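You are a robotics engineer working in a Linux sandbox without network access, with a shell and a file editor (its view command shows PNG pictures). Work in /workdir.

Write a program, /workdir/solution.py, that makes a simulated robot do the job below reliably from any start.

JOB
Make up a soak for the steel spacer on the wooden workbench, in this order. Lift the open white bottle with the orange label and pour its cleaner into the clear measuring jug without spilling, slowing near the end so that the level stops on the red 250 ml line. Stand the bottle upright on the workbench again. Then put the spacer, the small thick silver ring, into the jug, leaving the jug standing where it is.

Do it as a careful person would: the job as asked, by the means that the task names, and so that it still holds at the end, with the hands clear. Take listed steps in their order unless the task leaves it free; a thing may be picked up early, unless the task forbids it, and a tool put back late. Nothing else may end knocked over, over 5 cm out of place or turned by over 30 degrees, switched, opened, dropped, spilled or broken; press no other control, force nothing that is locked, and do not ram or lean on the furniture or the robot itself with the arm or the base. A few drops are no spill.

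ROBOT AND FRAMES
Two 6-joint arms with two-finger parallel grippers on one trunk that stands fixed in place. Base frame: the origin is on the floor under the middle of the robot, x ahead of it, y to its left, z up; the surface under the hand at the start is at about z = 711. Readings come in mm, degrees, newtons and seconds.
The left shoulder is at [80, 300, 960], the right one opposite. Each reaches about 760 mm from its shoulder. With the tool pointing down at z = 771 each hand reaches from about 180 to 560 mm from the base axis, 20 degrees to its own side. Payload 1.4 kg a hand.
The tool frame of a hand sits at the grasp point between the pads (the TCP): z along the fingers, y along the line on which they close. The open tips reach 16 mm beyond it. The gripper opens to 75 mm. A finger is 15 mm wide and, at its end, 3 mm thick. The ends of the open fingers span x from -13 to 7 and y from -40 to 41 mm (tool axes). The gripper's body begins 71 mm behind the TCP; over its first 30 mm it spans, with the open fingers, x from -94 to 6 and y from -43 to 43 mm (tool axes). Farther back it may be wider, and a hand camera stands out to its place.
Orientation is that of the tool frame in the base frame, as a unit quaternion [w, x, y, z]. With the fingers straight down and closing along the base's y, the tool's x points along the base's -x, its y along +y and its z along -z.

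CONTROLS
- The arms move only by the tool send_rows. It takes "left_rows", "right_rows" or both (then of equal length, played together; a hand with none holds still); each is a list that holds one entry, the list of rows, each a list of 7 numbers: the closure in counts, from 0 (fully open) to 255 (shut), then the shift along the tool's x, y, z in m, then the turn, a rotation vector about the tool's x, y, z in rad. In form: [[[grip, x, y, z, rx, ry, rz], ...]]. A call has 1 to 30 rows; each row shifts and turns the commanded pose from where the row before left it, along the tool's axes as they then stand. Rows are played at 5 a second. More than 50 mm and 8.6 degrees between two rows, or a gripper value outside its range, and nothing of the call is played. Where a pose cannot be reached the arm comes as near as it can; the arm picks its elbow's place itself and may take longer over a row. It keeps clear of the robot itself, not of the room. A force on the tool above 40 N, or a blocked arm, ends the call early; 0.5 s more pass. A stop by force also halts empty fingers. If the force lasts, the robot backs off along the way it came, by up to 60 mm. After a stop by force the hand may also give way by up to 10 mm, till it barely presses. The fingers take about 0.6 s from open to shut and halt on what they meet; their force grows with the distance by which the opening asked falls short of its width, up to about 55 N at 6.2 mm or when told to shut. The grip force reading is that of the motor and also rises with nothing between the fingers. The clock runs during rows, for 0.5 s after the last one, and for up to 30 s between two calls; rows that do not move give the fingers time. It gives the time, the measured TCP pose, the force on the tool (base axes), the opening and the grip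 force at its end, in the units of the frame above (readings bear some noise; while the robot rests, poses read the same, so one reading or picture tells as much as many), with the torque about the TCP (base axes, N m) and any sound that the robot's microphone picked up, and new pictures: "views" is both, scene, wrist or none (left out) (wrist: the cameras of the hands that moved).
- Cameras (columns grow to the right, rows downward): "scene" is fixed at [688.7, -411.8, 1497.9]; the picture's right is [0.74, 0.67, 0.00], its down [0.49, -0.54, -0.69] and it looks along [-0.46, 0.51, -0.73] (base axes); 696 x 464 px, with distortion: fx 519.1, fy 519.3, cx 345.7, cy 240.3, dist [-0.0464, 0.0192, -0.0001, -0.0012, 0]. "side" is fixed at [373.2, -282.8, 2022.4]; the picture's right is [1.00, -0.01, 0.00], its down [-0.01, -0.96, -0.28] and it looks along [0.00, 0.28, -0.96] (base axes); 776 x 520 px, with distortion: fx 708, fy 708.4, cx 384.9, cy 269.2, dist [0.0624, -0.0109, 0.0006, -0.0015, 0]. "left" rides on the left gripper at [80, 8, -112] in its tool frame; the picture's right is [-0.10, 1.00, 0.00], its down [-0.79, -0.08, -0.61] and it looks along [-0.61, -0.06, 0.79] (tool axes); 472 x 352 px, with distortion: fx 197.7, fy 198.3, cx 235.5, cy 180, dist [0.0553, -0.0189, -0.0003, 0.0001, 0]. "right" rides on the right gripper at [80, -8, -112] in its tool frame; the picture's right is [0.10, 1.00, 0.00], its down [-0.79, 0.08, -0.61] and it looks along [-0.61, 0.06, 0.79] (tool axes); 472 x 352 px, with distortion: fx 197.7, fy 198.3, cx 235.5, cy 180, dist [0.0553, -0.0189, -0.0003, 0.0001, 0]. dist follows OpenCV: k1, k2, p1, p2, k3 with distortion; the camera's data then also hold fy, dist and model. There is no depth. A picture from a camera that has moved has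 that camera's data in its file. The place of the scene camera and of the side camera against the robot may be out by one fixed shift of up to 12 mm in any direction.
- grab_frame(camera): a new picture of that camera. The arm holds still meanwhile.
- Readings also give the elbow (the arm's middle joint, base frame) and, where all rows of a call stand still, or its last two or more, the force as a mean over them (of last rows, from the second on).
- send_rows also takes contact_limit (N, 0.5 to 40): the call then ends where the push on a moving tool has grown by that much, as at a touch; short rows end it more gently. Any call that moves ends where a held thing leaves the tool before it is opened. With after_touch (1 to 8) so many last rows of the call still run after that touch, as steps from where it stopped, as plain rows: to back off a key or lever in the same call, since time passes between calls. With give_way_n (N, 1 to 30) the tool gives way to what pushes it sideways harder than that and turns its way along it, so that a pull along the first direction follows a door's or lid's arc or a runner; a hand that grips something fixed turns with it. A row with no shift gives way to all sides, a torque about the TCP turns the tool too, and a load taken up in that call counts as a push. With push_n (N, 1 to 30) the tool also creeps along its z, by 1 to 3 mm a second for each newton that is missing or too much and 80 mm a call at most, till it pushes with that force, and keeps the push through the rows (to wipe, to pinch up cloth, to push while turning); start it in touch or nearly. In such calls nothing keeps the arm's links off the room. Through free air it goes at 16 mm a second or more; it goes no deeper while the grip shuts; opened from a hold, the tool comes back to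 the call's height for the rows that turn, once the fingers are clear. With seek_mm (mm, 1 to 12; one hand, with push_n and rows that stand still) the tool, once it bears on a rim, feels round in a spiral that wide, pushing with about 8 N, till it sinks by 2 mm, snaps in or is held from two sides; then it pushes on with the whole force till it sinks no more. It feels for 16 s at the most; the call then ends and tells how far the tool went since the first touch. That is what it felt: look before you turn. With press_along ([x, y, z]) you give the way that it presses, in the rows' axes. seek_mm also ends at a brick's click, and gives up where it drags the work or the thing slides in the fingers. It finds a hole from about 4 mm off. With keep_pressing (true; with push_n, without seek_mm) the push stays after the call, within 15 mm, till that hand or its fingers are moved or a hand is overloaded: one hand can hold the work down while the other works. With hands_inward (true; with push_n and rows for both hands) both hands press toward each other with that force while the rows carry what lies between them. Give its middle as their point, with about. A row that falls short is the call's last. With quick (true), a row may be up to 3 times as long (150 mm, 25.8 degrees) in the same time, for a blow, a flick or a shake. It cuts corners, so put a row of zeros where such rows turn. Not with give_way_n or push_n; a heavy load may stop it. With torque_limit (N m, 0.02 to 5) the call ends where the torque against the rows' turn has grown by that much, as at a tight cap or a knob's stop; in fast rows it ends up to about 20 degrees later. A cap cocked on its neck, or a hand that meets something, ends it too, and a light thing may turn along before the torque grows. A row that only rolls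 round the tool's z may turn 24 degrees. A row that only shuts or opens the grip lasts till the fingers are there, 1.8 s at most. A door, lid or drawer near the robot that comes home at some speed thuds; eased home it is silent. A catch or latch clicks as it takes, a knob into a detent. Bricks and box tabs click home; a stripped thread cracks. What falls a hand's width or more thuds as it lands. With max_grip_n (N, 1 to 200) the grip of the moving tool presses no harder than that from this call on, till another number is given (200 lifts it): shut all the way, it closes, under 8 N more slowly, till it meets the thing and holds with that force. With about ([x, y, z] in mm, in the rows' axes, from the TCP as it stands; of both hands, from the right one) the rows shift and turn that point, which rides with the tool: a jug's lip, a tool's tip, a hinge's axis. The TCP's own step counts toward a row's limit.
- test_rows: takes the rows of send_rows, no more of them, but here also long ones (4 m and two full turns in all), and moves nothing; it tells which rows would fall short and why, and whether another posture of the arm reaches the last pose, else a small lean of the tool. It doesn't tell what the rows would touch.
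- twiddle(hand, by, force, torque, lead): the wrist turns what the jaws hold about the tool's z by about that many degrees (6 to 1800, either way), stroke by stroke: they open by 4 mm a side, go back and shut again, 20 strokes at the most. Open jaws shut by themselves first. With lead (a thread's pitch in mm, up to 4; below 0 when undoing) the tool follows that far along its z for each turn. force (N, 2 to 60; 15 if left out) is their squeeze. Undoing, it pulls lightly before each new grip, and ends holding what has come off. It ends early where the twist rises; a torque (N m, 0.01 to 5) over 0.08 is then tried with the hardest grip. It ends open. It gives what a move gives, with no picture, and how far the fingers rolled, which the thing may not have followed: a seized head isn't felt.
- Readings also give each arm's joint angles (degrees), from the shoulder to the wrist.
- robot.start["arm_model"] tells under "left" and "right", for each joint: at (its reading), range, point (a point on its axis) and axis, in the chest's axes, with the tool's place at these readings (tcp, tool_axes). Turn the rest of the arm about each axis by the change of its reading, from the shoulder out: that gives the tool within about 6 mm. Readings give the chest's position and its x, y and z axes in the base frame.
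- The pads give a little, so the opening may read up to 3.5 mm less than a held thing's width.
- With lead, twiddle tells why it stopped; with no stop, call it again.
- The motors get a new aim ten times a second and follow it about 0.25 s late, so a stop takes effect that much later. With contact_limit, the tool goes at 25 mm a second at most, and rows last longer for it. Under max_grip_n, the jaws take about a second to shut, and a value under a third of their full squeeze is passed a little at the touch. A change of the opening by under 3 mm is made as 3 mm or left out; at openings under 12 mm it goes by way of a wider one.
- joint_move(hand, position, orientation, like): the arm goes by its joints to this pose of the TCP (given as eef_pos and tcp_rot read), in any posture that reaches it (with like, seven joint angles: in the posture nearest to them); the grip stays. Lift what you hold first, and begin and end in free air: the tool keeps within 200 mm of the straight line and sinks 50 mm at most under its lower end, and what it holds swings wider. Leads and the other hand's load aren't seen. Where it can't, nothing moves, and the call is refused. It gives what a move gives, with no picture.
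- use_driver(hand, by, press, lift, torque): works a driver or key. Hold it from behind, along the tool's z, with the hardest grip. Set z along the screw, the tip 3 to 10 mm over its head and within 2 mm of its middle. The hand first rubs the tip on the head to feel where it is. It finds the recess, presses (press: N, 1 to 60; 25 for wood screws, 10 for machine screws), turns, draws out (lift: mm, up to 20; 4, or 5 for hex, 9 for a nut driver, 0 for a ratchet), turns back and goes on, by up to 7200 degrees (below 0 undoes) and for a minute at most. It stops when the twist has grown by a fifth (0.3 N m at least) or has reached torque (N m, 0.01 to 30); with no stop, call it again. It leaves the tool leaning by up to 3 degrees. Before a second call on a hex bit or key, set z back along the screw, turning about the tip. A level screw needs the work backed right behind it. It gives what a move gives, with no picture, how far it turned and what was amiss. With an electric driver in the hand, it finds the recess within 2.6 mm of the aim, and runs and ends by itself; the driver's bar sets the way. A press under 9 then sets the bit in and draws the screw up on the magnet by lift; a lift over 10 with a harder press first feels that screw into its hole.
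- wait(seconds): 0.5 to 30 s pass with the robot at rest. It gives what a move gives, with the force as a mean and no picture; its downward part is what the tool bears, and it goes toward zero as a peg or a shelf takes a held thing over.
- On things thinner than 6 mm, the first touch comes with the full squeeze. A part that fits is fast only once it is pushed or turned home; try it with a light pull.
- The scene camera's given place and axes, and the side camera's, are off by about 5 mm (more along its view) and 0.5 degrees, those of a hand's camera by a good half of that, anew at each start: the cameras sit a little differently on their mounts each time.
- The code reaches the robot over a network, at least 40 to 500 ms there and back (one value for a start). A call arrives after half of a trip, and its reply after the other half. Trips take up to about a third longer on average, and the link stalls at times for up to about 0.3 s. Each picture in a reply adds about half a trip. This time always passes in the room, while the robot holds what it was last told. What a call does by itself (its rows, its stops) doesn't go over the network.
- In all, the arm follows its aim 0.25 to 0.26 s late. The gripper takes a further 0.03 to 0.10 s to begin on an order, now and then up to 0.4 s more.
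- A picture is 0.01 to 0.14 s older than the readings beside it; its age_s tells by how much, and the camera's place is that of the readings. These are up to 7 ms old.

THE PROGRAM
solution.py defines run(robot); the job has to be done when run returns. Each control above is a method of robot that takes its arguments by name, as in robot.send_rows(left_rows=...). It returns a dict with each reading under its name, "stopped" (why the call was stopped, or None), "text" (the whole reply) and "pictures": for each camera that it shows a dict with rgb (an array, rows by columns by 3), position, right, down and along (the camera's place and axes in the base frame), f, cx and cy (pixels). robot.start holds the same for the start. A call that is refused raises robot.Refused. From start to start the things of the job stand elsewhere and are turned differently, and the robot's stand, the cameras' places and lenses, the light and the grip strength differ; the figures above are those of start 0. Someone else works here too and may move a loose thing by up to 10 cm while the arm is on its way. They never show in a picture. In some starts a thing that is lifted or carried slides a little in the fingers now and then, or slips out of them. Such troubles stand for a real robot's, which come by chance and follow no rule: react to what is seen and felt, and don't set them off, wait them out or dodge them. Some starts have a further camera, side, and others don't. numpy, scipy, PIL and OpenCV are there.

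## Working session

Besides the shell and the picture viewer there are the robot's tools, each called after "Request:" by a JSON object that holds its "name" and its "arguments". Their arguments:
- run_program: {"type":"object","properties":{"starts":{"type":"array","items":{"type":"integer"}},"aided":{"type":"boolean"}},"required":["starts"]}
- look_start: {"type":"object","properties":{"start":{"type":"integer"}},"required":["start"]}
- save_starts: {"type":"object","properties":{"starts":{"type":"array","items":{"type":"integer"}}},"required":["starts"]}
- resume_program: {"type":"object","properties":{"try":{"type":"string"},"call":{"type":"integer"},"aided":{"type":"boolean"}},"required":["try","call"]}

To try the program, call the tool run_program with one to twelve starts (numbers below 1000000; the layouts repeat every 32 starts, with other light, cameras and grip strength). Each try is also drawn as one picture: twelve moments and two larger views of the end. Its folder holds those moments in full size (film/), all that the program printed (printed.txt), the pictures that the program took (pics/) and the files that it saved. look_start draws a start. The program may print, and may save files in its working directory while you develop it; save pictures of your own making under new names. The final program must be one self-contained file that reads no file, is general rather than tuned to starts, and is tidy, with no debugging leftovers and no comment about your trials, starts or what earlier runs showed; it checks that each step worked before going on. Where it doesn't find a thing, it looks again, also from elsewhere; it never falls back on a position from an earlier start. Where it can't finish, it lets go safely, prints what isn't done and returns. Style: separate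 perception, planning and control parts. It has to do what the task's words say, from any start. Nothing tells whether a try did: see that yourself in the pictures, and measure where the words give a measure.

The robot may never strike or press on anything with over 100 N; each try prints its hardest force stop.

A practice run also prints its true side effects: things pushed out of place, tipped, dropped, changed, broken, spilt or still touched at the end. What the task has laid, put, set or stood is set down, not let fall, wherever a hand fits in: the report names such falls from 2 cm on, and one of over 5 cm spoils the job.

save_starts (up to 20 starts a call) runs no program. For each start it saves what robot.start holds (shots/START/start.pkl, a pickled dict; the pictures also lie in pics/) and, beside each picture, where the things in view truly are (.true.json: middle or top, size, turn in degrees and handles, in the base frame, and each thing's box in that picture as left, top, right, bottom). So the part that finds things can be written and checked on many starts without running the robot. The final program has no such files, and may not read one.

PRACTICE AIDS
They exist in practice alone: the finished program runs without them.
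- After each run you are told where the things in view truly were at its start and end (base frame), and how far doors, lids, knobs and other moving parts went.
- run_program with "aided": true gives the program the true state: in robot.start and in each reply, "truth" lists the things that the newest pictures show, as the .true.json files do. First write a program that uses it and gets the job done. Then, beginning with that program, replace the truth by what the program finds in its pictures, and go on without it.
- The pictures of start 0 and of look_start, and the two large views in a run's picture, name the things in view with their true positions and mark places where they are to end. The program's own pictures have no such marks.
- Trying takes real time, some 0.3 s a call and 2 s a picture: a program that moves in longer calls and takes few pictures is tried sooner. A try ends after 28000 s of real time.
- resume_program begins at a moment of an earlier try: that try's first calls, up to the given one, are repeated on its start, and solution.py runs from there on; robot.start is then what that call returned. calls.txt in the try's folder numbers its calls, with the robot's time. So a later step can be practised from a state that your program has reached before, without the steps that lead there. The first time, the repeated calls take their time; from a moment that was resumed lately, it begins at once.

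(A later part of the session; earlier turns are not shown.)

```bash
cd /workdir/dev; cat src/a_geo.py src/b_see.py | head -c 29000
```

```text
"""Pour 250 ml of cleaner into the jug, stand the bottle up again and put the spacer into the jug.

Lengths are in mm, angles in degrees and poses are 4 x 4 matrices in the robot's base frame.
The file has four parts: geometry, perception, planning and control.
"""
import cv2
import numpy as np
from numpy.linalg import inv, norm
from scipy.spatial.transform import Rotation


class Trouble(Exception):
    """A step could not be done."""


# ======================================================================================
# Geometry and arm kinematics
# ======================================================================================

def shift(x=0.0, y=0.0, z=0.0):
    pose = np.eye(4)
    pose[:3, 3] = x, y, z
    return pose


def turn(x=0.0, y=0.0, z=0.0):
    """Rotation by the rotation vector (x, y, z)."""
    pose = np.eye(4)
    pose[:3, :3] = cv2.Rodrigues(np.radians([x, y, z]))[0]
    return pose


def turn_each(vectors):
    poses = np.tile(np.eye(4), (len(vectors), 1, 1))
    poses[:, :3, :3] = Rotation.from_rotvec(vectors, degrees=True).as_matrix()
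    return poses


def twist(v):
    return shift(*v[:3]) @ turn(*v[3:])


def untwist(pose):
    return np.r_[pose[:3, 3], np.degrees(Rotation.from_matrix(pose[:3, :3]).as_rotvec())]


def apply(pose, points):
    return points @ pose[:3, :3].T + pose[:3, 3]


def apply_each(poses, points):
    return points @ poses[:, :3, :3].swapaxes(1, 2) + poses[:, None, :3, 3]


def box(low, high):
    return np.array([[x, y, z] for x in (low[0], high[0]) for y in (low[1], high[1]) for z in (low[2], high[2])], float)


def unit(v):
    return v / (norm(v, axis=-1, keepdims=True) + 1e-9)


def heading(v):
    return float(np.degrees(np.arctan2(v[1], v[0])))


def wrap(angle, period=360.0):
    return (angle + period / 2) % period - period / 2


def tilt_of(pose):
    return float(np.degrees(np.arccos(np.clip(pose[2, 2], -1, 1))))


def tool_pose(position, azimuth, pitch):
    """The fingers head along azimuth, point pitch below level and close along a level line."""
    return shift(*position) @ turn(z=azimuth) @ turn(y=pitch + 90)


def blend(a, b, share):
    step = untwist(inv(a) @ b)
    return a @ twist(step * share)


def distance(a, b):
    """Shift and turn between two poses."""
    step = untwist(inv(a) @ b)
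    return norm(step[:3]), norm(step[3:])


class Chain:
    """Kinematics of one arm: base turn, three parallel hinges, wrist yaw and wrist roll."""
    UPPER, FORE, WRIST, HAND, HAND_OFFSET, SHOULDER_OFFSET, ELBOW_BEND = 264.0, 252.3, 74.0, 166.0, 44.3, 20.0, -13.76
    LOW = np.array([-140, -80, 10, -80, -80, -110])
    HIGH = np.array([140, 110, 168, 80, 80, 110])

    def __init__(self, side):
        self.base = np.array([60.0, 300.0 if side == "left" else -300.0, 960.0])

    def radial(self, point):
        return heading(np.asarray(point)[:2] - self.base[:2])

    def joints(self, pose):
        """Joint angles for a tool pose; NaN where it is out of reach."""
        x_axis, z_axis = pose[:3, 0], pose[:3, 2]
        wrist = pose[:3, 3] - self.HAND * z_axis - self.HAND_OFFSET * x_axis - self.base
        swing = np.arctan2(wrist[1], wrist[0])
        out = np.array([np.cos(swing), np.sin(swing), 0])
        yaw = np.arcsin(np.clip(z_axis @ [-out[1], out[0], 0], -1, 1))
        slope = np.arctan2(z_axis @ out, z_axis[2]) % (2 * np.pi)
        r = np.hypot(*wrist[:2]) - self.SHOULDER_OFFSET - self.WRIST * np.sin(slope)
        z = wrist[2] - self.WRIST * np.cos(slope)
        cos_elbow = (r * r + z * z - self.UPPER ** 2 - self.FORE ** 2) / (2 * self.UPPER * self.FORE)
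        if abs(cos_elbow) >= 1:
            return np.full(6, np.nan)
        bend = np.arccos(cos_elbow)
        shoulder = np.arctan2(r, z) - np.arctan2(self.FORE * np.sin(bend), self.UPPER + self.FORE * cos_elbow)
        elbow = bend - np.radians(self.ELBOW_BEND)
        unrolled = np.cos(slope) * out - [0, 0, np.sin(slope)]
        roll = np.arctan2(x_axis @ np.cross(z_axis, unrolled), x_axis @ unrolled)
        return np.degrees([swing, shoulder, elbow, slope - shoulder - elbow, yaw, roll])

    def frames(self, q):
        """The frame of each joint, and last that of the tool."""
        steps = [shift(*self.base) @ turn(z=q[0]),
                 shift(x=self.SHOULDER_OFFSET) @ turn(y=q[1]),
                 shift(z=self.UPPER) @ turn(y=q[2] + self.ELBOW_BEND),
                 shift(z=self.FORE) @ turn(y=q[3] - self.ELBOW_BEND),
                 shift(z=self.WRIST) @ turn(x=-q[4]),
                 turn(z=q[5]),
                 shift(self.HAND_OFFSET, 0, self.HAND)]
        frames = steps[:1]
        for step in steps[1:]:
            frames.append(frames[-1] @ step)
        return frames

    def margin(self, pose):
        """How far the nearest joint stays from its limit."""
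        q = self.joints(pose)
        return -99.0 if np.isnan(q[0]) else float(np.minimum(q - self.LOW, self.HIGH - q).min())

    @staticmethod
    def hand_blocks(opening):
        """The corners of blocks that hold the hand's body, its camera and its fingers, in the tool frame."""
        half = opening / 2
        fingers = [np.r_[box([-8, side * half, 16], [7, side * (half + 4), 0]),
                         box([-70, side * half, -55], [7, side * (half + 26), -55])] for side in (-1, 1)]
        return [box([-95, -45, -115], [8, 45, -68]), box([0, -22, -130], [98, 22, -95])] + fingers

    def blocks(self, pose, opening):
        """The corners of blocks that hold the whole arm."""
        frames = self.frames(self.joints(pose))
        links = [apply(frames[i], box([-48, -42, -40], [48, 42, length + 35]))
                 for i, length in ((1, self.UPPER), (2, self.FORE), (3, self.WRIST), (4, 30))]
        return links + [apply(pose, corners) for corners in self.hand_blocks(opening)]

    def weight_torques(self, q, point):
        """Joint torques (N m) from a weight of one newton that hangs at a point."""
        axes = [(0, 0, 1), (0, 1, 0), (0, 1, 0), (0, 1, 0), (-1, 0, 0), (0, 0, 1)]
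        return np.array([(f[:3, :3] @ a) @ np.cross(point - f[:3, 3], [0, 0, -1e-3])
                         for f, a in zip(self.frames(q), axes)])

# ======================================================================================
# Perception
# ======================================================================================

BENCH = 711.0
RED, GREEN, BLUE, WARM, GREY, WHITE, ORANGE, CLEAR = range(8)


def ramp(value, low, high):
    return np.clip((value - low) / (high - low), 0, 1)


def level_off(value, half):
    value = np.maximum(value, 0)
    return value / (value + half)


def without_specks(mask):
    return cv2.morphologyEx(mask.astype(np.uint8), cv2.MORPH_OPEN, np.ones((2, 2))) > 0


def colour_step(a, b):
    step = a[..., :3] - b[..., :3]
    return np.sqrt((step * step).sum(-1)) - 0.025


def light_step(a, b):
    return (a[..., GREEN] - b[..., GREEN]) / (a[..., GREEN] + b[..., GREEN] + 0.3)


def coolness(a):
    return ramp(a[..., WARM], 0.22, 0.08)


def woodiness(a):
    return ramp(abs(a[..., WARM] - 0.5), 0.3, 0.2) * ramp(a[..., GREEN], 0.25, 0.4)


# Each kind of edge: its contrast from the inner and outer colour, and how well these colours suit it.
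EDGE_KINDS = {
    "white": (lambda i, o: level_off(colour_step(i, o), 0.12),
              lambda i, o: np.maximum(i[..., WHITE], i[..., ORANGE] * (1 - o[..., WHITE]))),
    "label": (lambda i, o: level_off(i[..., WARM] - o[..., WARM], 0.2),
              lambda i, o: o[..., WHITE] * (0.3 + 0.7 * i[..., ORANGE])),
    "hole": (lambda i, o: level_off(light_step(o, i), 0.08), lambda i, o: o[..., WHITE] * (1 - i[..., ORANGE])),
    "grey": (lambda i, o: level_off(colour_step(i, o), 0.12), lambda i, o: i[..., GREY]),
    "face": (lambda i, o: level_off(i[..., BLUE] - o[..., BLUE], 0.12), lambda i, o: i[..., WHITE]),
    "shade": (lambda i, o: level_off(light_step(o, i), 0.08), lambda i, o: 1 - o[..., GREY]),
    "glass": (lambda i, o: level_off(o[..., WARM] - i[..., WARM], 0.04),
              lambda i, o: ramp(i[..., WARM], 0.15, 0.25) * (1 - o[..., ORANGE])),
    "dark": (lambda i, o: level_off(o[..., GREEN] - i[..., GREEN], 0.15), lambda i, o: ramp(light_step(o, i), 0.1, 0.3)),
    "pool": (lambda i, o: level_off(o[..., RED] - i[..., RED], 0.1), lambda i, o: coolness(i) * (1 - coolness(o))),
    "waterline": (lambda i, o: level_off(o[..., RED] - i[..., RED], 0.06),
                  lambda i, o: ramp(i[..., WARM], 0.0, -0.15) * coolness(o)),
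}


class Picture:
    """A camera picture with its lens model and colour maps that are balanced on the bench's wood."""
    WOOD = np.array([1.0, 0.81, 0.58])

    def __init__(self, data, fixed):
        self.fixed = fixed
        u, _, vt = np.linalg.svd(np.stack([data["right"], data["down"], data["along"]], 1))
        self.pose = shift(*data["position"])
        self.pose[:3, :3] = u @ vt
        self.focal = np.array([data["f"], data.get("fy", data["f"])])
        self.centre = np.array([data["cx"], data["cy"]])
        self.distortion = np.array(data.get("dist", np.zeros(5)))
        self.rgb = np.asarray(data["rgb"])
        self.size = np.array(self.rgb.shape[1::-1])
        self.maps = self._colour_maps()

    def _colour_maps(self):
        rgb = cv2.GaussianBlur(self.rgb.astype(np.float32), (0, 0), 0.6)
        sample = rgb[::4, ::4].reshape(-1, 3) + 1
        logs = np.log(sample)
        warm, tint = logs[:, 0] - logs[:, 2], logs[:, 0] - logs[:, 1]
        wood = sample[(warm > 0.5) & (warm < 1.25) & (tint > 0.2 * warm) & (tint < 0.55 * warm) & (sample[:, 0] > 60)]
        rgb *= self.WOOD / (np.median(wood, 0) if len(wood) > 100 else 180 * self.WOOD)
        warm = np.log((rgb[..., RED] + 0.06) / (rgb[..., BLUE] + 0.06))
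        grey = ramp(abs(warm - 0.03), 0.42, 0.24)
        white = grey * ramp(rgb[..., GREEN], 0.25, 0.45)
        clear = np.pad(np.ones(np.array(warm.shape) - 4, np.float32), 2)
        return np.dstack([rgb, warm, grey, white, ramp(warm, 0.65, 0.9), clear]).astype(np.float32)

    def project(self, points):
        """Pixels of points that are given in the camera's frame."""
        depth = np.maximum(points[..., 2], 5)
        x, y = np.clip(points[..., 0] / depth, -2, 2), np.clip(points[..., 1] / depth, -2, 2)
        k1, k2, p1, p2, k3 = self.distortion
        r = np.minimum(x * x + y * y, 2.6)
        gain = 1 + r * (k1 + r * (k2 + r * k3))
        return np.stack([x * gain + 2 * p1 * x * y + p2 * (r + 2 * x * x),
                         y * gain + 2 * p2 * x * y + p1 * (r + 2 * y * y)], -1) * self.focal + self.centre

    def nearest(self, pixels):
        column, row = np.moveaxis(np.clip(pixels + 0.5, 0, self.size - 1).astype(np.int32), -1, 0)
        return self.maps[row, column]

    def between(self, pixels):
        pixels = pixels.astype(np.float32)
        return cv2.remap(self.maps, pixels, None, cv2.INTER_LINEAR, borderMode=cv2.BORDER_REPLICATE)

    def patch(self, points, margin=0):
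        """The pixels within the outline of these points (base frame)."""
        points, covered = apply(inv(self.pose), points), np.zeros(self.maps.shape[:2], np.uint8)
        if points[:, 2].min() > 20:
            corners = cv2.convexHull(self.project(points).round().astype(np.int32))
            cv2.polylines(cv2.fillConvexPoly(covered, corners, 1), [corners], True, 1, max(2 * margin, 1))
        return covered > 0

    def hide(self, points):
        """Mark a part of the robot, given by points."""
        self.maps[self.patch(points, margin=2), CLEAR] = 0

    def outline(self, edges, seen):
        """Pixels and outward normals of edges whose frame lies at `seen` in the camera's frame."""
        points = apply(seen, edges.points)
        pixels = self.project(points)
        along = unit(self.project(points + 0.2 * edges.tangents @ seen[:3, :3].T) - pixels)
        normals = along[:, ::-1] * [1, -1]
        outward = self.project(points + 0.2 * edges.outward @ seen[:3, :3].T) - pixels
        return pixels, normals * np.sign((normals * outward).sum(-1, keepdims=True))

    def find_edges(self, edges, seen, reach):
        """Search along each normal; gives the found pixels, normals, strengths and which are in view."""
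        pixels, normals = self.outline(edges, seen)
        steps = np.arange(-reach - 2.5, reach + 2.6, 0.5)
        colours = self.between(pixels[:, None] + normals[:, None] * steps[:, None])
        steps = steps[5:-5]
        contrast, suits = np.zeros((2, len(pixels), len(steps)))
        for kind, rows in edges.kinds():
            c = colours[rows]
            contrast[rows] = EDGE_KINDS[kind][0](c[:, 3:-7], c[:, 7:-3])
            suits[rows] = EDGE_KINDS[kind][1](c[:, :-10], c[:, 10:])
        clear = (colours[:, :-10, CLEAR] > 0.9) & (colours[:, 10:, CLEAR] > 0.9)
        left, middle, right = contrast[:, :-2], contrast[:, 1:-1], contrast[:, 2:]
        strength = middle * (suits * clear)[:, 1:-1] * (middle >= left) * (middle >= right)
        best = np.arange(len(pixels)), (strength * np.exp(-(steps[1:-1] / reach) ** 2)).argmax(1)
        fine = 0.25 * (left - right)[best] / np.minimum((left - 2 * middle + right)[best], -1e-6)
        found = pixels + normals * (steps[1:-1][best[1]] + np.clip(fine, -0.25, 0.25))[:, None]
        return found, normals, strength[best], clear[:, len(steps) // 2]


class Edges:
    """Points on a thing's visible edges, each with a tangent, an outward direction and a kind."""

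    def __init__(self, *parts):
        self.points, self.tangents, self.outward = (
            np.concatenate([np.broadcast_to(part[i], part[0].shape) for part in parts]).astype(float) for i in range(3))
        self.kind = np.concatenate([np.broadcast_to(part[3], len(part[0])) for part in parts])

    def kinds(self):
        return [(kind, self.kind == kind) for kind in np.unique(self.kind)]


class Loft:
    """An upright body, given by the half axes a and b of its rounded sections at heights z."""
    ROUND = True

    def __init__(self, z, a, b=None, squareness=2.0):
        self.z, self.a, self.b = np.array(z, float), a, a if b is None else b
        self.squareness = np.broadcast_to(squareness, len(z))

    def variants(self):
        """The looks that the thing may have in one and the same pose."""
        return [self]

    def section(self, z):
        return [np.interp(z, self.z, values) for values in (self.a, self.b, self.squareness)]

    def surface(self, z, angle):
        z, angle = np.broadcast_arrays(z, np.radians(angle))
        a, b, power = self.section(z)
        cos, sin = np.cos(angle), np.sin(angle)
        radius = (abs(cos) ** power + abs(sin) ** power) ** (-1 / power)
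        return np.stack([a * radius * cos, b * radius * sin, z], -1)

    def hull(self, top=None):
        """Points all over the side, up to a height."""
        return self.surface(np.linspace(self.z[0], top or self.z[-1], 30)[:, None], np.arange(0, 360, 15)).reshape(-1, 3)

    def directions(self, z, angle):
        """Unit vectors round the body, up along it and out of it."""
        around = unit(self.surface(z, angle + 1) - self.surface(z, angle - 1))
        up = unit(self.surface(z + 1, angle) - self.surface(z - 1, angle))
        return around, up, unit(np.cross(around, up))

    def covers(self, points, eye):
        """Whether the line of sight through each point passes through the body."""
        span = max(self.z[-1], 2 * max(self.a))
        line = points[:, None] + unit(points - eye)[:, None] * (span * np.linspace(-1, 1, 41) ** 3)[:, None]
        a, b, power = self.section(line[..., 2])
        inside = abs(line[..., 0] / a) ** power + abs(line[..., 1] / b) ** power < 1
        return (inside & (line[..., 2] > self.z[0]) & (line[..., 2] < self.z[-1])).any(1)

    def flanks(self, eye, kind, step):
        """Where the side turns away from the eye."""
        z, angle = np.meshgrid(np.arange(self.z[0] + step / 2, self.z[-1], step), np.linspace(0, 360, 49), indexing="ij")
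        facing = ((self.surface(z, angle) - eye) * self.directions(z, angle)[2]).sum(-1)
        grid, crossings = np.stack([z, angle], -1), []
        for a, b in ((np.s_[:, :-1], np.s_[:, 1:]), (np.s_[:-1], np.s_[1:])):
            change = facing[a] * facing[b] < 0
            share = facing[a][change] / (facing[a] - facing[b])[change]
            crossings.append(grid[a][change] + share[:, None] * (grid[b] - grid[a])[change])
        z, angle = np.concatenate(crossings).T
        points, out = self.surface(z, angle), self.directions(z, angle)[2]
        free = ~self.covers(points + 1.5 * out, eye)
        return points[free], unit(np.cross(out, points - eye))[free], out[free], kind

    def ring(self, eye, z, kind, count, inner_kind=None):
        """A section's edge: of `kind` where it is the outline, else of `inner_kind` or left out."""
        angle = np.arange(count) * 360 / count
        points, around = self.surface(z, angle), self.directions(z, angle)[0]
        out = unit(np.cross(around, points - eye))
        middle = [0, 0, self.z.mean() if inner_kind is None else z]
        out *= np.sign((out * (points - middle)).sum(-1, keepdims=True))
        kinds = np.where(self.covers(points + 1.5 * out, eye), inner_kind or "", kind)
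        keep = kinds != ""
        return points[keep], around[keep], out[keep], kinds[keep]


class Bottle(Loft):
    """The bottle: x is its long axis, and its front label faces either way along y."""
    NAME, TOP, ROUND, LEAST_MATCH = "bottle", 233.5, False, 0.2

    def __init__(self, front=-90):
        self.labels = ((front, 58.4, 22.5, 145), (-front, 51.6, 24, 127))
        super().__init__([0, 3, 8, 20, 154, 164, 174, 184, 194, 204, 214, 222, 228, self.TOP],
                         [46.5, 48.5, 50, 50, 50, 48.3, 43.6, 37.6, 31.6, 25.4, 19.3, 16.8, 16.5, 16.5],
                         [27.5, 29.8, 31, 31, 31, 30.2, 27.5, 24, 22.9, 22.3, 19, 16.9, 16.5, 16.5],
                         [2.55] * 6 + [2.5, 2.42, 2.32, 2.23, 2.13, 2.06, 2, 2])

    def variants(self):
        return [Bottle(-90), Bottle(90)]

    def edges(self, eye, detail=1.0):
        parts = [self.flanks(eye, "white", 4 / detail), self.ring(eye, 0, "white", int(36 * detail))]
        if eye[2] > self.TOP + 10:
            parts.append(self.ring(eye, self.TOP, "grey", int(36 * detail), "hole"))
        else:
            parts.append(self.ring(eye, self.TOP, "white", int(36 * detail)))
        across, upward = np.linspace(-0.9, 0.9, int(12 * detail)), np.linspace(0.03, 0.97, int(20 * detail))
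        for middle, half, low, high in self.labels:
            for sign in (-1, 1):
                for z, angle, level in ((high if sign > 0 else low, middle + half * across, True),
                                        (low + (high - low) * upward, middle + half * sign, False)):
                    points = self.surface(z, angle)
                    around, up, out = self.directions(z, angle)
                    shown = (out * unit(eye - points)).sum(-1) > 0.35
                    tangent, outward = (around, up) if level else (up, around)
                    parts.append((points[shown], tangent[shown], sign * outward[shown], "label"))
        return Edges(*parts)

    def patches(self, eye):
        near = heading(eye) + np.array([-45, 0, 45])
        core = Loft([0, 160, 205], [28, 28, 21])
        return [(core.surface(np.arange(40, 190, 20.0)[:, None], near).reshape(-1, 3),
                 lambda c: ramp(np.maximum(c[..., WHITE], c[..., ORANGE]).mean(1), 0.3, 0.8)),
                (core.surface(0, np.arange(0, 360, 30)) * 2.5, lambda c: ramp(woodiness(c).mean(1), 0.1, 0.35))]


class Pool(Loft):
    """The liquid in the jug, up to a level above the bench."""
    FLOOR, RADIUS, FLARE = 4.0, 48.0, 0.078

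    def __init__(self, level):
        self.level = level
        super().__init__([self.FLOOR, level], [self.RADIUS, self.RADIUS + self.FLARE * (level - self.FLOOR)])

    def outline(self, eye, detail):
        return [self.flanks(eye, "pool", min(2.0 / detail, (self.level - self.FLOOR) / 2)),
                self.ring(eye, self.FLOOR, "pool", int(120 * detail)), self.ring(eye, self.level, "pool", int(80 * detail))]

    def waterline(self, eye, detail):
        near = heading(eye) + np.linspace(-65, 65, int(50 * detail))
        return self.surface(self.level, near), self.directions(self.level, near)[0], [0, 0, 1], "waterline"

    def edges(self, eye, detail=1.0):
        return Edges(*self.outline(eye, detail), self.waterline(eye, detail))

    @property
    def volume(self):
        low, high = self.a
        return np.pi * (self.level - self.FLOOR) * (low * low + low * high + high * high) / 3000


class Surface(Pool):
    """The top of a pool alone."""

    def outline(self, eye, detail):
        return [self.ring(eye, self.level, "pool", int(80 * detail))]


class Jug(Loft):
    """The jug without its handle, empty or with a pool in it."""
    NAME, TOP, LEAST_MATCH = "jug", 145.0, 0.15
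    HANDLE_REACH = 101.0

    def __init__(self, pool=None):
        self.pool = pool
        super().__init__([0, self.TOP], [47.5, 59.5])

    def edges(self, eye, detail=1.0):
        foot = self.pool.outline(eye, detail / 2) if self.pool else [self.ring(eye, 1, "glass", int(60 * detail), "glass")]
        return Edges(self.flanks(eye, "glass", 5 / detail), self.ring(eye, self.TOP, "glass", int(60 * detail)), *foot)

    def patches(self, eye):
        def bare_floor(c):
            return np.maximum(ramp(abs(c[..., WARM] - 0.33), 0.2, 0.1) * ramp(c[..., GREEN], 0.3, 0.45),
                              0.7 * ramp(c[..., BLUE], 0.85, 1.0))

        angle = np.arange(0, 360, 30)
        middle = self.surface(self.pool.level / 2 if self.pool else 3, angle) * [0.6, 0.6, 1]
        return [(middle, lambda c: (coolness(c) if self.pool else bare_floor(c)).mean(1)),
                (self.surface(0, angle) * 1.3, lambda c: ramp(c[..., WARM], 0.15, 0.3).mean(1))]


class Spacer(Loft):
    NAME, TOP, LEAST_MATCH = "spacer", 18.0, 0.25
    BORE = Loft([0, TOP], [6.5, 6.5])

    def __init__(self):
        super().__init__([0, self.TOP], [17, 17])

    def edges(self, eye, detail=1.0):
        parts = [self.ring(eye, self.TOP, "face", int(40 * detail), "face"),
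                 self.BORE.ring(eye, self.TOP, "hole", int(20 * detail), "hole")]
        if norm(eye[:2]) > 0.35 * eye[2]:
            parts += [self.flanks(eye, "shade", 5 / detail), self.ring(eye, 0, "shade", int(24 * detail))]
        return Edges(*parts)

    def patches(self, eye):
        angle = np.arange(0, 360, 30)
        return [(self.surface(0, angle) * 1.9, lambda c: ramp(woodiness(c).mean(1), 0.1, 0.8)),
                (self.surface(self.TOP, angle) * [0.7, 0.7, 1], lambda c: c[..., WHITE].mean(1))]


class Fingers:
    """The fingers' outline as their own camera sees it, in the plane x = 3 of the tool frame."""
    Z = [19.0, 12, 5, -5, -10, -20, -30, -45, -65]
    OUTER = [3.8, 5.6, 6.8, 8.9, 10.5, 14.5, 18.9, 25.3, 29]
    INNER = [1.5, -0.7, -2.7, -4.8, -5.6, -7.2, -8.8, -11.1, -15]

    def __init__(self, opening):
        self.half = opening / 2

    def side(self, widths, z, sign):
        return np.stack([3 + 0 * z, sign * (self.half + np.interp(-z, -np.array(self.Z), widths)), z], -1)

    def edges(self, eye, detail=1.0):
        parts = []
        for sign in (-1, 1):
            for widths, z, out in ((self.OUTER, np.arange(14, -42, -2.0), 1), (self.INNER, np.arange(14, 3, -2.0), -1)):
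                tangents = self.side(widths, z + 1, sign) - self.side(widths, z - 1, sign)
                parts.append((self.side(widths, z, sign), tangents, [0, out * sign, 0], "dark"))
            parts.append((np.tile([3, sign * (self.half + 2.6), 19.5], (4, 1)), [0, 1, 0], [0, 0, 1], "dark"))
        return Edges(*parts)

    def blocks(self):
        z = np.array(self.Z)
        fingers = [np.r_[self.side(self.OUTER, z, sign), self.side(self.INNER, z, sign) - [0, 2 * sign, 0]]
                   for sign in (-1, 1)]
        return fingers + [np.array([[3, y, z] for y in (-70, 70) for z in (-58, -110)])]


BOTTLE, JUG, SPACER = Bottle(), Jug(), Spacer()


def best_of(results):
    """The best of pairs of a result and its quality."""
    return max(results, key=lambda result: result[1])


def peaks(places, scores, count, apart):
    """The best places that lie apart from each other."""
    found = []
    for _ in range(count):
        found.append(places[scores.argmax()])
        scores = scores * (norm(places - found[-1], axis=1) >= apart)
    return found


def fit(pictures, shape, seen_at, sigma, reaches, start=None):
    """Fit the parameters of seen_at(x, picture), the shape's pose in each camera's frame, to the pictures.

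    sigma is each parameter's prior spread about zero. Gives the parameters and the share of the edges found.
    """
    sigma = np.array(sigma, float)
    x = np.zeros(len(sigma)) if start is None else np.array(start, float)
    for reach in reaches:
        edges = [shape.edges(inv(seen_at(x, p))[:3, 3]) for p in pictures]
        hits = [p.find_edges(e, seen_at(x, p), reach) for p, e in zip(pictures, edges)]
        found, normals, strength, in_view = (np.concatenate(part) for part in zip(*hits))

        def misses(x):
            pixels = np.concatenate([p.project(apply(seen_at(x, p), e.points)) for p, e in zip(pictures, edges)])
            return ((pixels - found) * normals).sum(-1)

        spread = max(0.3 * reach, 0.7)
        miss = misses(x)
        slopes = np.stack([(misses(x + 0.01 * step) - miss) / 0.01 for step in np.eye(len(x))], 1)
        change = np.zeros(len(x))
        for _ in range(5):
            weights = strength / (1 + ((miss + slopes @ change) / spread) ** 2) ** 2 / spread ** 2
            change = -np.linalg.solve(slopes.T @ (slopes * weights[:, None]) + np.diag(sigma ** -2),
                                      slopes.T @ (weights * miss) + x / sigma ** 2)
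        x = x + change
    return x, float((strength * (abs(misses(x)) < 1.2)).sum() / max(in_view.sum(), 0.5 * len(in_view), 1))


def match_patches(picture, shape, seen, moves):
    """How well the colours in and round the shape suit it, after each move (camera's frame) from `seen`."""
    score = np.ones(len(moves))
    for points, test in shape.patches(inv(seen)[:3, 3]):
        colours = picture.nearest(picture.project(apply_each(moves @ seen, points)))
        score *= test(colours) * ramp(colours[..., CLEAR].mean(1), 0.1, 0.5)
    return score


def match_edges(picture, shape, seen, moves):
    """How well the picture shows the shape's edges, after each move (camera's frame) from `seen`."""
    edges = shape.edges(inv(seen)[:3, 3], 0.45)
    gap = max(1.8, 3 * picture.focal[0] / seen[2, 3]) * picture.outline(edges, seen)[1]
    pixels = picture.project(apply_each(moves @ seen, edges.points))
    inner, outer = picture.nearest(pixels - gap), picture.nearest(pixels + gap)
    clear = inner[..., CLEAR] * outer[..., CLEAR]
    logs, weights = [], []
    for kind, rows in edges.kinds():
        contrast, suits = EDGE_KINDS[kind]
        i, o = inner[:, rows], outer[:, rows]
        logs.append(np.log(0.03 + np.where(clear[:, rows], contrast(i, o) * suits(i, o), 0.1).mean(1)))
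        weights.append(np.sqrt(rows.sum()))
    return np.exp(np.average(logs, 0, weights))


class BenchSearch:
    """Scores a shape at every place of the bench that the arms can reach."""
    CORNER, STEP, CELL, CELLS = np.array([250.0, -480.0]), 5.0, 16, (5, 12)

    @classmethod
    def scores(cls, picture, shape):
        """The best score at each place, and the yaw that gives it."""
        yaws = np.arange(0, 1 if shape.ROUND else 360, 30)
        score, yaw_at = np.zeros((2, *cls.CELLS, cls.CELL ** 2))
        moves = np.tile(np.eye(4), (cls.CELL ** 2, 1, 1))
        moves[:, :3, 3] = cls.STEP * (np.indices((cls.CELL,) * 2).reshape(2, -1).T - cls.CELL // 2) @ picture.pose[:2, :3]
        for cell in np.ndindex(cls.CELLS):
            seen = inv(picture.pose) @ shift(*cls.CORNER + cls.STEP * cls.CELL * (np.array(cell) + 0.5), BENCH)
            colours = match_patches(picture, shape, seen, moves) * (seen[2, 3] > 100)
            likely = colours > 0.25
            if likely.any():
                edges = np.array([match_edges(picture, shape, seen @ turn(z=yaw), moves[likely]) for yaw in yaws])
                score[cell][likely] = colours[likely] * edges.max(0)
                yaw_at[cell][likely] = yaws[edges.argmax(0)]
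        return [a.reshape(*cls.CELLS, cls.CELL, cls.CELL).swapaxes(1, 2).reshape(cls.CELLS[0] * cls.CELL, -1)
                for a in (score, yaw_at)]

    @classmethod
    def best(cls, pictures, shape, maps):
        """The pose that the pictures and their score maps agree on, and whether it stands out."""
        slack = [5 if picture.fixed else 19 for picture in pictures]
        spread = [cv2.dilate(score, np.ones((size, size))) * (1 if picture.fixed else 0.6)
                  for picture, size, 
```

```bash
cd /workdir/dev; grep -n "def best(cls" src/b_see.py; sed -n '425,660p' src/b_see.py
```

```text
462:    def best(cls, pictures, shape, maps):
    edges = shape.edges(inv(seen)[:3, 3], 0.45)
    gap = max(1.8, 3 * picture.focal[0] / seen[2, 3]) * picture.outline(edges, seen)[1]
    pixels = picture.project(apply_each(moves @ seen, edges.points))
    inner, outer = picture.nearest(pixels - gap), picture.nearest(pixels + gap)
    clear = inner[..., CLEAR] * outer[..., CLEAR]
    logs, weights = [], []
    for kind, rows in edges.kinds():
        contrast, suits = EDGE_KINDS[kind]
        i, o = inner[:, rows], outer[:, rows]
        logs.append(np.log(0.03 + np.where(clear[:, rows], contrast(i, o) * suits(i, o), 0.1).mean(1)))
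        weights.append(np.sqrt(rows.sum()))
    return np.exp(np.average(logs, 0, weights))


class BenchSearch:
    """Scores a shape at every place of the bench that the arms can reach."""
    CORNER, STEP, CELL, CELLS = np.array([250.0, -480.0]), 5.0, 16, (5, 12)

    @classmethod
    def scores(cls, picture, shape):
        """The best score at each place, and the yaw that gives it."""
        yaws = np.arange(0, 1 if shape.ROUND else 360, 30)
        score, yaw_at = np.zeros((2, *cls.CELLS, cls.CELL ** 2))
        moves = np.tile(np.eye(4), (cls.CELL ** 2, 1, 1))
        moves[:, :3, 3] = cls.STEP * (np.indices((cls.CELL,) * 2).reshape(2, -1).T - cls.CELL // 2) @ picture.pose[:2, :3]
        for cell in np.ndindex(cls.CELLS):
            seen = inv(picture.pose) @ shift(*cls.CORNER + cls.STEP * cls.CELL * (np.array(cell) + 0.5), BENCH)
            colours = match_patches(picture, shape, seen, moves) * (seen[2, 3] > 100)
            likely = colours > 0.25
            if likely.any():
                edges = np.array([match_edges(picture, shape, seen @ turn(z=yaw), moves[likely]) for yaw in yaws])
                score[cell][likely] = colours[likely] * edges.max(0)
                yaw_at[cell][likely] = yaws[edges.argmax(0)]
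        return [a.reshape(*cls.CELLS, cls.CELL, cls.CELL).swapaxes(1, 2).reshape(cls.CELLS[0] * cls.CELL, -1)
                for a in (score, yaw_at)]

    @classmethod
    def best(cls, pictures, shape, maps):
        """The pose that the pictures and their score maps agree on, and whether it stands out."""
        slack = [5 if picture.fixed else 19 for picture in pictures]
        spread = [cv2.dilate(score, np.ones((size, size))) * (1 if picture.fixed else 0.6)
                  for picture, size, (score, _) in zip(pictures, slack, maps)]
        total = sum(a ** 2 for a in spread)
        places = cls.CORNER + cls.STEP * np.moveaxis(np.indices(total.shape), 0, -1)
        peak = np.unravel_index(cv2.blur(total, (3, 3)).argmax(), total.shape)
        away = norm(places - places[peak], axis=-1)
        finds = []
        for picture, size, (score, yaw_at) in zip(pictures, slack, maps):
            index = np.unravel_index((score * (away < 4 * size + 5)).argmax(), score.shape)
            if score[index] > 0.2 and away[index] < 4 * size + 5:
                pose, quality = refine_on_bench(picture, shape, shift(*places[index], BENCH) @ turn(z=yaw_at[index]))
                finds.append((quality ** 2 * (1 if picture.fixed else 0.1), pose))
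        if not finds:
            return None, False
        weights = np.array([weight for weight, _ in finds]) + 1e-6
        pose = finds[weights.argmax()][1].copy()
        pose[:2, 3] = np.average([found[:2, 3] for _, found in finds], 0, weights)
        return pose, bool(total[peak] > 0.14 and total[peak] > 1.7 * total[away > 90].max())


def refine_on_bench(picture, shape, guess):
    """The place and yaw of a thing that stands on the bench near the guess."""
    def stands_at(x):
        return shift(x[0], x[1]) @ guess @ turn(z=x[2])

    def seen_at(x, picture):
        return inv(picture.pose @ twist(np.r_[0, 0, x[3], x[4:7]])) @ stands_at(x)

    sigma = [15, 15, 0.01 if shape.ROUND else 20, 6] + ([0.01, 0.01, 0.5] if picture.fixed else [1, 1, 2])
    x, quality = best_of(fit([picture], variant, seen_at, sigma, (4, 3, 2, 2), [0, 0, angle, 0, 0, 0, 0])
                         for variant in shape.variants() for angle in ((0,) if shape.ROUND else (-15, 15)))
    return stands_at(x), quality


def locate(picture, shape, guess, mm, degrees):
    """A thing's pose as a hand camera sees it, which may be off the guess by about so many mm and degrees.

    The pose holds in the frame of that arm's readings, so their errors drop out when the hand is sent there.
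    """
    seen = inv(picture.pose) @ guess
    tall = shape.TOP > 50
    sweep = 2.5 * degrees + np.degrees(2 * mm / norm(seen[:3, 3] + seen[:3, 2] * shape.TOP / 2))
    angles = np.linspace(-sweep, sweep, 2 * int(sweep / 0.9) + 1)
    rolls = (-1.2 * degrees, 0, 1.2 * degrees) if tall and degrees > 2 else (0,)
    turns = np.stack(np.meshgrid(angles, angles, rolls), -1).reshape(-1, 3)
    scores = np.max([match_edges(picture, variant, seen, turn_each(turns)) for variant in shape.variants()], 0)
    starts = peaks(turns, scores * np.exp(-0.3 * (turns ** 2).sum(1) / sweep ** 2), 3, 2)

    def seen_at(x, picture):
        return turn(*x[:3]) @ seen @ shift(*x[3:6]) @ turn(z=x[6])

    sigma = [degrees] * 3 + [mm, mm, min(mm, 6), 0.01 if shape.ROUND else 2 * degrees]
    reaches = (6, 5, 4, 3, 2, 2) if tall else (4, 3, 3, 2)
    x, quality = best_of(fit([picture], variant, seen_at, sigma, reaches, np.r_[start, 0, 0, 0, 0])
                         for start in starts for variant in shape.variants())
    return picture.pose @ seen_at(x, picture), quality


def bared(before, after, points):
    """The share of a thing, given by points, that has given way to bare wood between two pictures of a camera at rest."""
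    then, now = (abs(cv2.blur(p.maps[..., WARM], (3, 3)) - 0.5) for p in (before, after))
    covered = before.patch(points) & (then > 0.1) & (before.maps[..., CLEAR] * after.maps[..., CLEAR] > 0)
    wood = (then - now > 0.08) & (now < 0.12) & (after.maps[..., GREEN] > 0.3)
    return float(without_specks(wood & covered).sum() / max(covered.sum(), 150))


def drift(before, after, points, reach=14):
    """By how many pixels the patch round these points has shifted between two pictures, and how alike it is there."""
    rows, columns = np.nonzero(before.patch(points, margin=5))
    then, now = (cv2.blur(np.clip(p.maps[..., WARM], -0.1, 0.9), (3, 3)) for p in (before, after))
    steps = np.indices((reach + 1,) * 2).reshape(2, -1).T * 2 - reach
    then, now = then[rows, columns], np.pad(now, reach, "edge")[rows + reach + steps[:, :1], columns + reach + steps[:, 1:]]
    likeness = unit(now - now.mean(1, keepdims=True)) @ unit(then - then.mean())
    return float(norm(steps[likeness.argmax()])), float(likeness.max())


def sunk_ring(picture, jug):
    """How clearly a ring of the spacer's size shines through the liquid in the jug."""
    offsets = 2.0 * (np.indices((41, 41)).reshape(2, -1).T - 20)
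    centres = np.pad(offsets[norm(offsets, axis=1) < 41], ((0, 0), (0, 1)))[:, None] + [0, 0, Pool.FLOOR + Spacer.TOP]
    circle = Loft([0, 1], [1, 1]).surface(0, np.arange(0, 360, 20))
    colours = [picture.between(picture.project(apply(inv(picture.pose) @ jug, centres + radius * circle)))
               for radius in (2, 12, 23)]
    bore, ring, around = (c[..., BLUE] - c[..., RED] for c in colours)
    return float(np.minimum(np.percentile(ring - around, 25, axis=1), 2 * (ring - bore).mean(1)).max())


def calibrate_mount(pictures, tools, opening):
    """How a hand camera truly sits on its mount, from the fingers that it sees."""
    mounts = {picture: inv(picture.pose) @ tool for picture, tool in zip(pictures, tools)}
    x, quality = best_of(fit(pictures, Fingers(opening), lambda x, p: inv(twist(x)) @ mounts[p], [3, 3, 3, 0.3, 0.3, 0.3],
                             (7, 5, 3, 2, 2), [side, 0, 0, 0, 0, 0]) for side in (-3, 0, 3))
    return twist(x if quality > 0.25 else np.zeros(6))


def locate_held(pictures, guess):
    """The carried bottle's pose as the fixed cameras see it."""
    shifts = 4.0 * (np.indices((15, 15, 11)).reshape(3, -1).T - [7, 7, 5])
    scores = np.zeros(len(shifts))
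    for picture in pictures:
        moves = np.tile(np.eye(4), (len(shifts), 1, 1))
        moves[:, :3, 3] = shifts @ picture.pose[:3, :3]
        scores += np.max([match_edges(picture, variant, inv(picture.pose) @ guess, moves) for variant in BOTTLE.variants()], 0)
    starts = peaks(shifts, scores * np.exp(-0.5 * ((shifts / [40, 40, 25]) ** 2).sum(1)), 4, 10)
    middle = apply(guess, np.array([0, 0, BOTTLE.TOP / 2]))

    def lies_at(x):
        return shift(*middle) @ twist(x) @ shift(*-middle) @ guess

    x, quality = best_of(fit(pictures, variant, lambda x, p: inv(p.pose) @ lies_at(x), [12, 12, 4, 3, 3, 3],
                             (6, 4, 3, 2, 2), np.r_[start, 0, 0, 0]) for start in starts for variant in BOTTLE.variants())
    return lies_at(x), quality


class Gauge:
    """Reads how much the jug holds, from a hand camera that rests beside it.

    A puddle is told by its spread. A pool is fitted whole, which also gives the jug's exact place. Near the line
    only its surface counts, with the jug where the running pool had it: the floor's edge is vague in a calm pool.
    """
    LEAST_MATCH, FULL_PUDDLE, PLACED_BY = 0.33, 32.0, 195.0

    def __init__(self, picture, jug, pool):
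        self.first, self.jug, self.pool = picture, jug, pool
        self.places = []

    def _disc(self, radius):
        return apply(self.jug, Loft([0, 10], [radius, radius]).surface(Pool.FLOOR, np.arange(0, 360, 10)))

    def _seen(self, picture, place):
        return turn(*place[:3]) @ inv(picture.pose) @ self.jug @ shift(*place[3:6])

    def wet_share(self, picture):
        """How much of the jug's floor has been wetted since the first picture."""
        now, first = picture.maps, self.first.maps
        wet = (now[..., WARM] < np.minimum(first[..., WARM] - 0.12, 0.06)) & (now[..., RED] < 0.85 * first[..., RED])
        return without_specks(wet)[self.first.patch(self._disc(75))].sum() / self.first.patch(self._disc(Pool.RADIUS)).sum()

    def jug_moved(self, picture):
        if self.pool or self.wet_share(picture) > 0.02:
            return bared(self.first, picture, self._disc(35)) > 0.25
        pixels, likeness = drift(self.first, picture, apply(self.jug, JUG.hull(10)))
        note("drift", pixels, likeness)
        return pixels > 9 or likeness < 0.6

    def _fit_pool(self, picture, place, level):
        for reaches in ((5, 3), (2, 2)):
            def seen_at(x, picture):
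                stretch = np.diag([1, 1, 1 + x[6] / (level - Pool.FLOOR), 1])
                return self._seen(picture, x) @ shift(z=Pool.FLOOR) @ stretch @ shift(z=-Pool.FLOOR)

            x, quality = fit([picture], Pool(level), seen_at, [3, 3, 3, 15, 15, 8, 5], reaches, np.r_[place, 0])
            place, level = x[:6], max(level + x[6], Pool.FLOOR + 2)
        return (place, level), quality

    def _fit_surface(self, picture, level):
        seen = self._seen(picture, np.mean(self.places, 0))
        return level + fit([picture], Surface(level), lambda x, _: seen @ shift(z=x[0]), [5], (3, 2, 2))[0][0]

    def _guesses(self, picture):
        """Rough places and levels that may suit the pool."""
        angles = np.linspace(-7, 7, 19)
        turns = np.stack(np.meshgrid(angles, angles, [0]), -1).reshape(-1, 3)
        seen, guesses = inv(picture.pose) @ self.jug, []
        for away in (-20, 0, 20):
            offset = away * unit(seen[:3, 3]) @ seen[:3, :3]
            for level in range(8, 50 if self.pool else 24, 4):
                scores = match_edges(picture, Pool(level), seen @ shift(*offset), turn_each(turns))
                guesses.append((scores.max(), np.r_[turns[scores.argmax()], offset], level))
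        return [guess[1:] for guess in sorted(guesses, key=lambda guess: -guess[0])[:3]]

    def _find_pool(self, picture):
        quality = 0.0
        if self.places:
            found, quality = best_of(self._fit_pool(picture, self.places[-1], self.pool.level + rise) for rise in (0, 5, 12))
        if quality < self.LEAST_MATCH:
            found, quality = best_of(self._fit_pool(picture, *guess) for guess in self._guesses(picture))
        place, level = found
        note("gauge", inv(picture.pose) @ self.jug, place, level, quality)
        if quality < self.LEAST_MATCH or level < Pool.FLOOR + 4:
            return False
        if Pool(level).volume < self.PLACED_BY or not self.places:
            self.places = self.places[-2:] + [place]
        else:
            level = self._fit_surface(picture, level)
        self.pool = Pool(level)
        return True

    def read(self, picture):
        """The volume in ml, or None where it cannot be told."""
        wet = self.wet_share(picture)
        if (self.pool or wet > 0.7) and self._find_pool(picture):
            return self.pool.volume
        return None if self.pool or wet > 1.2 else self.FULL_PUDDLE * wet
```

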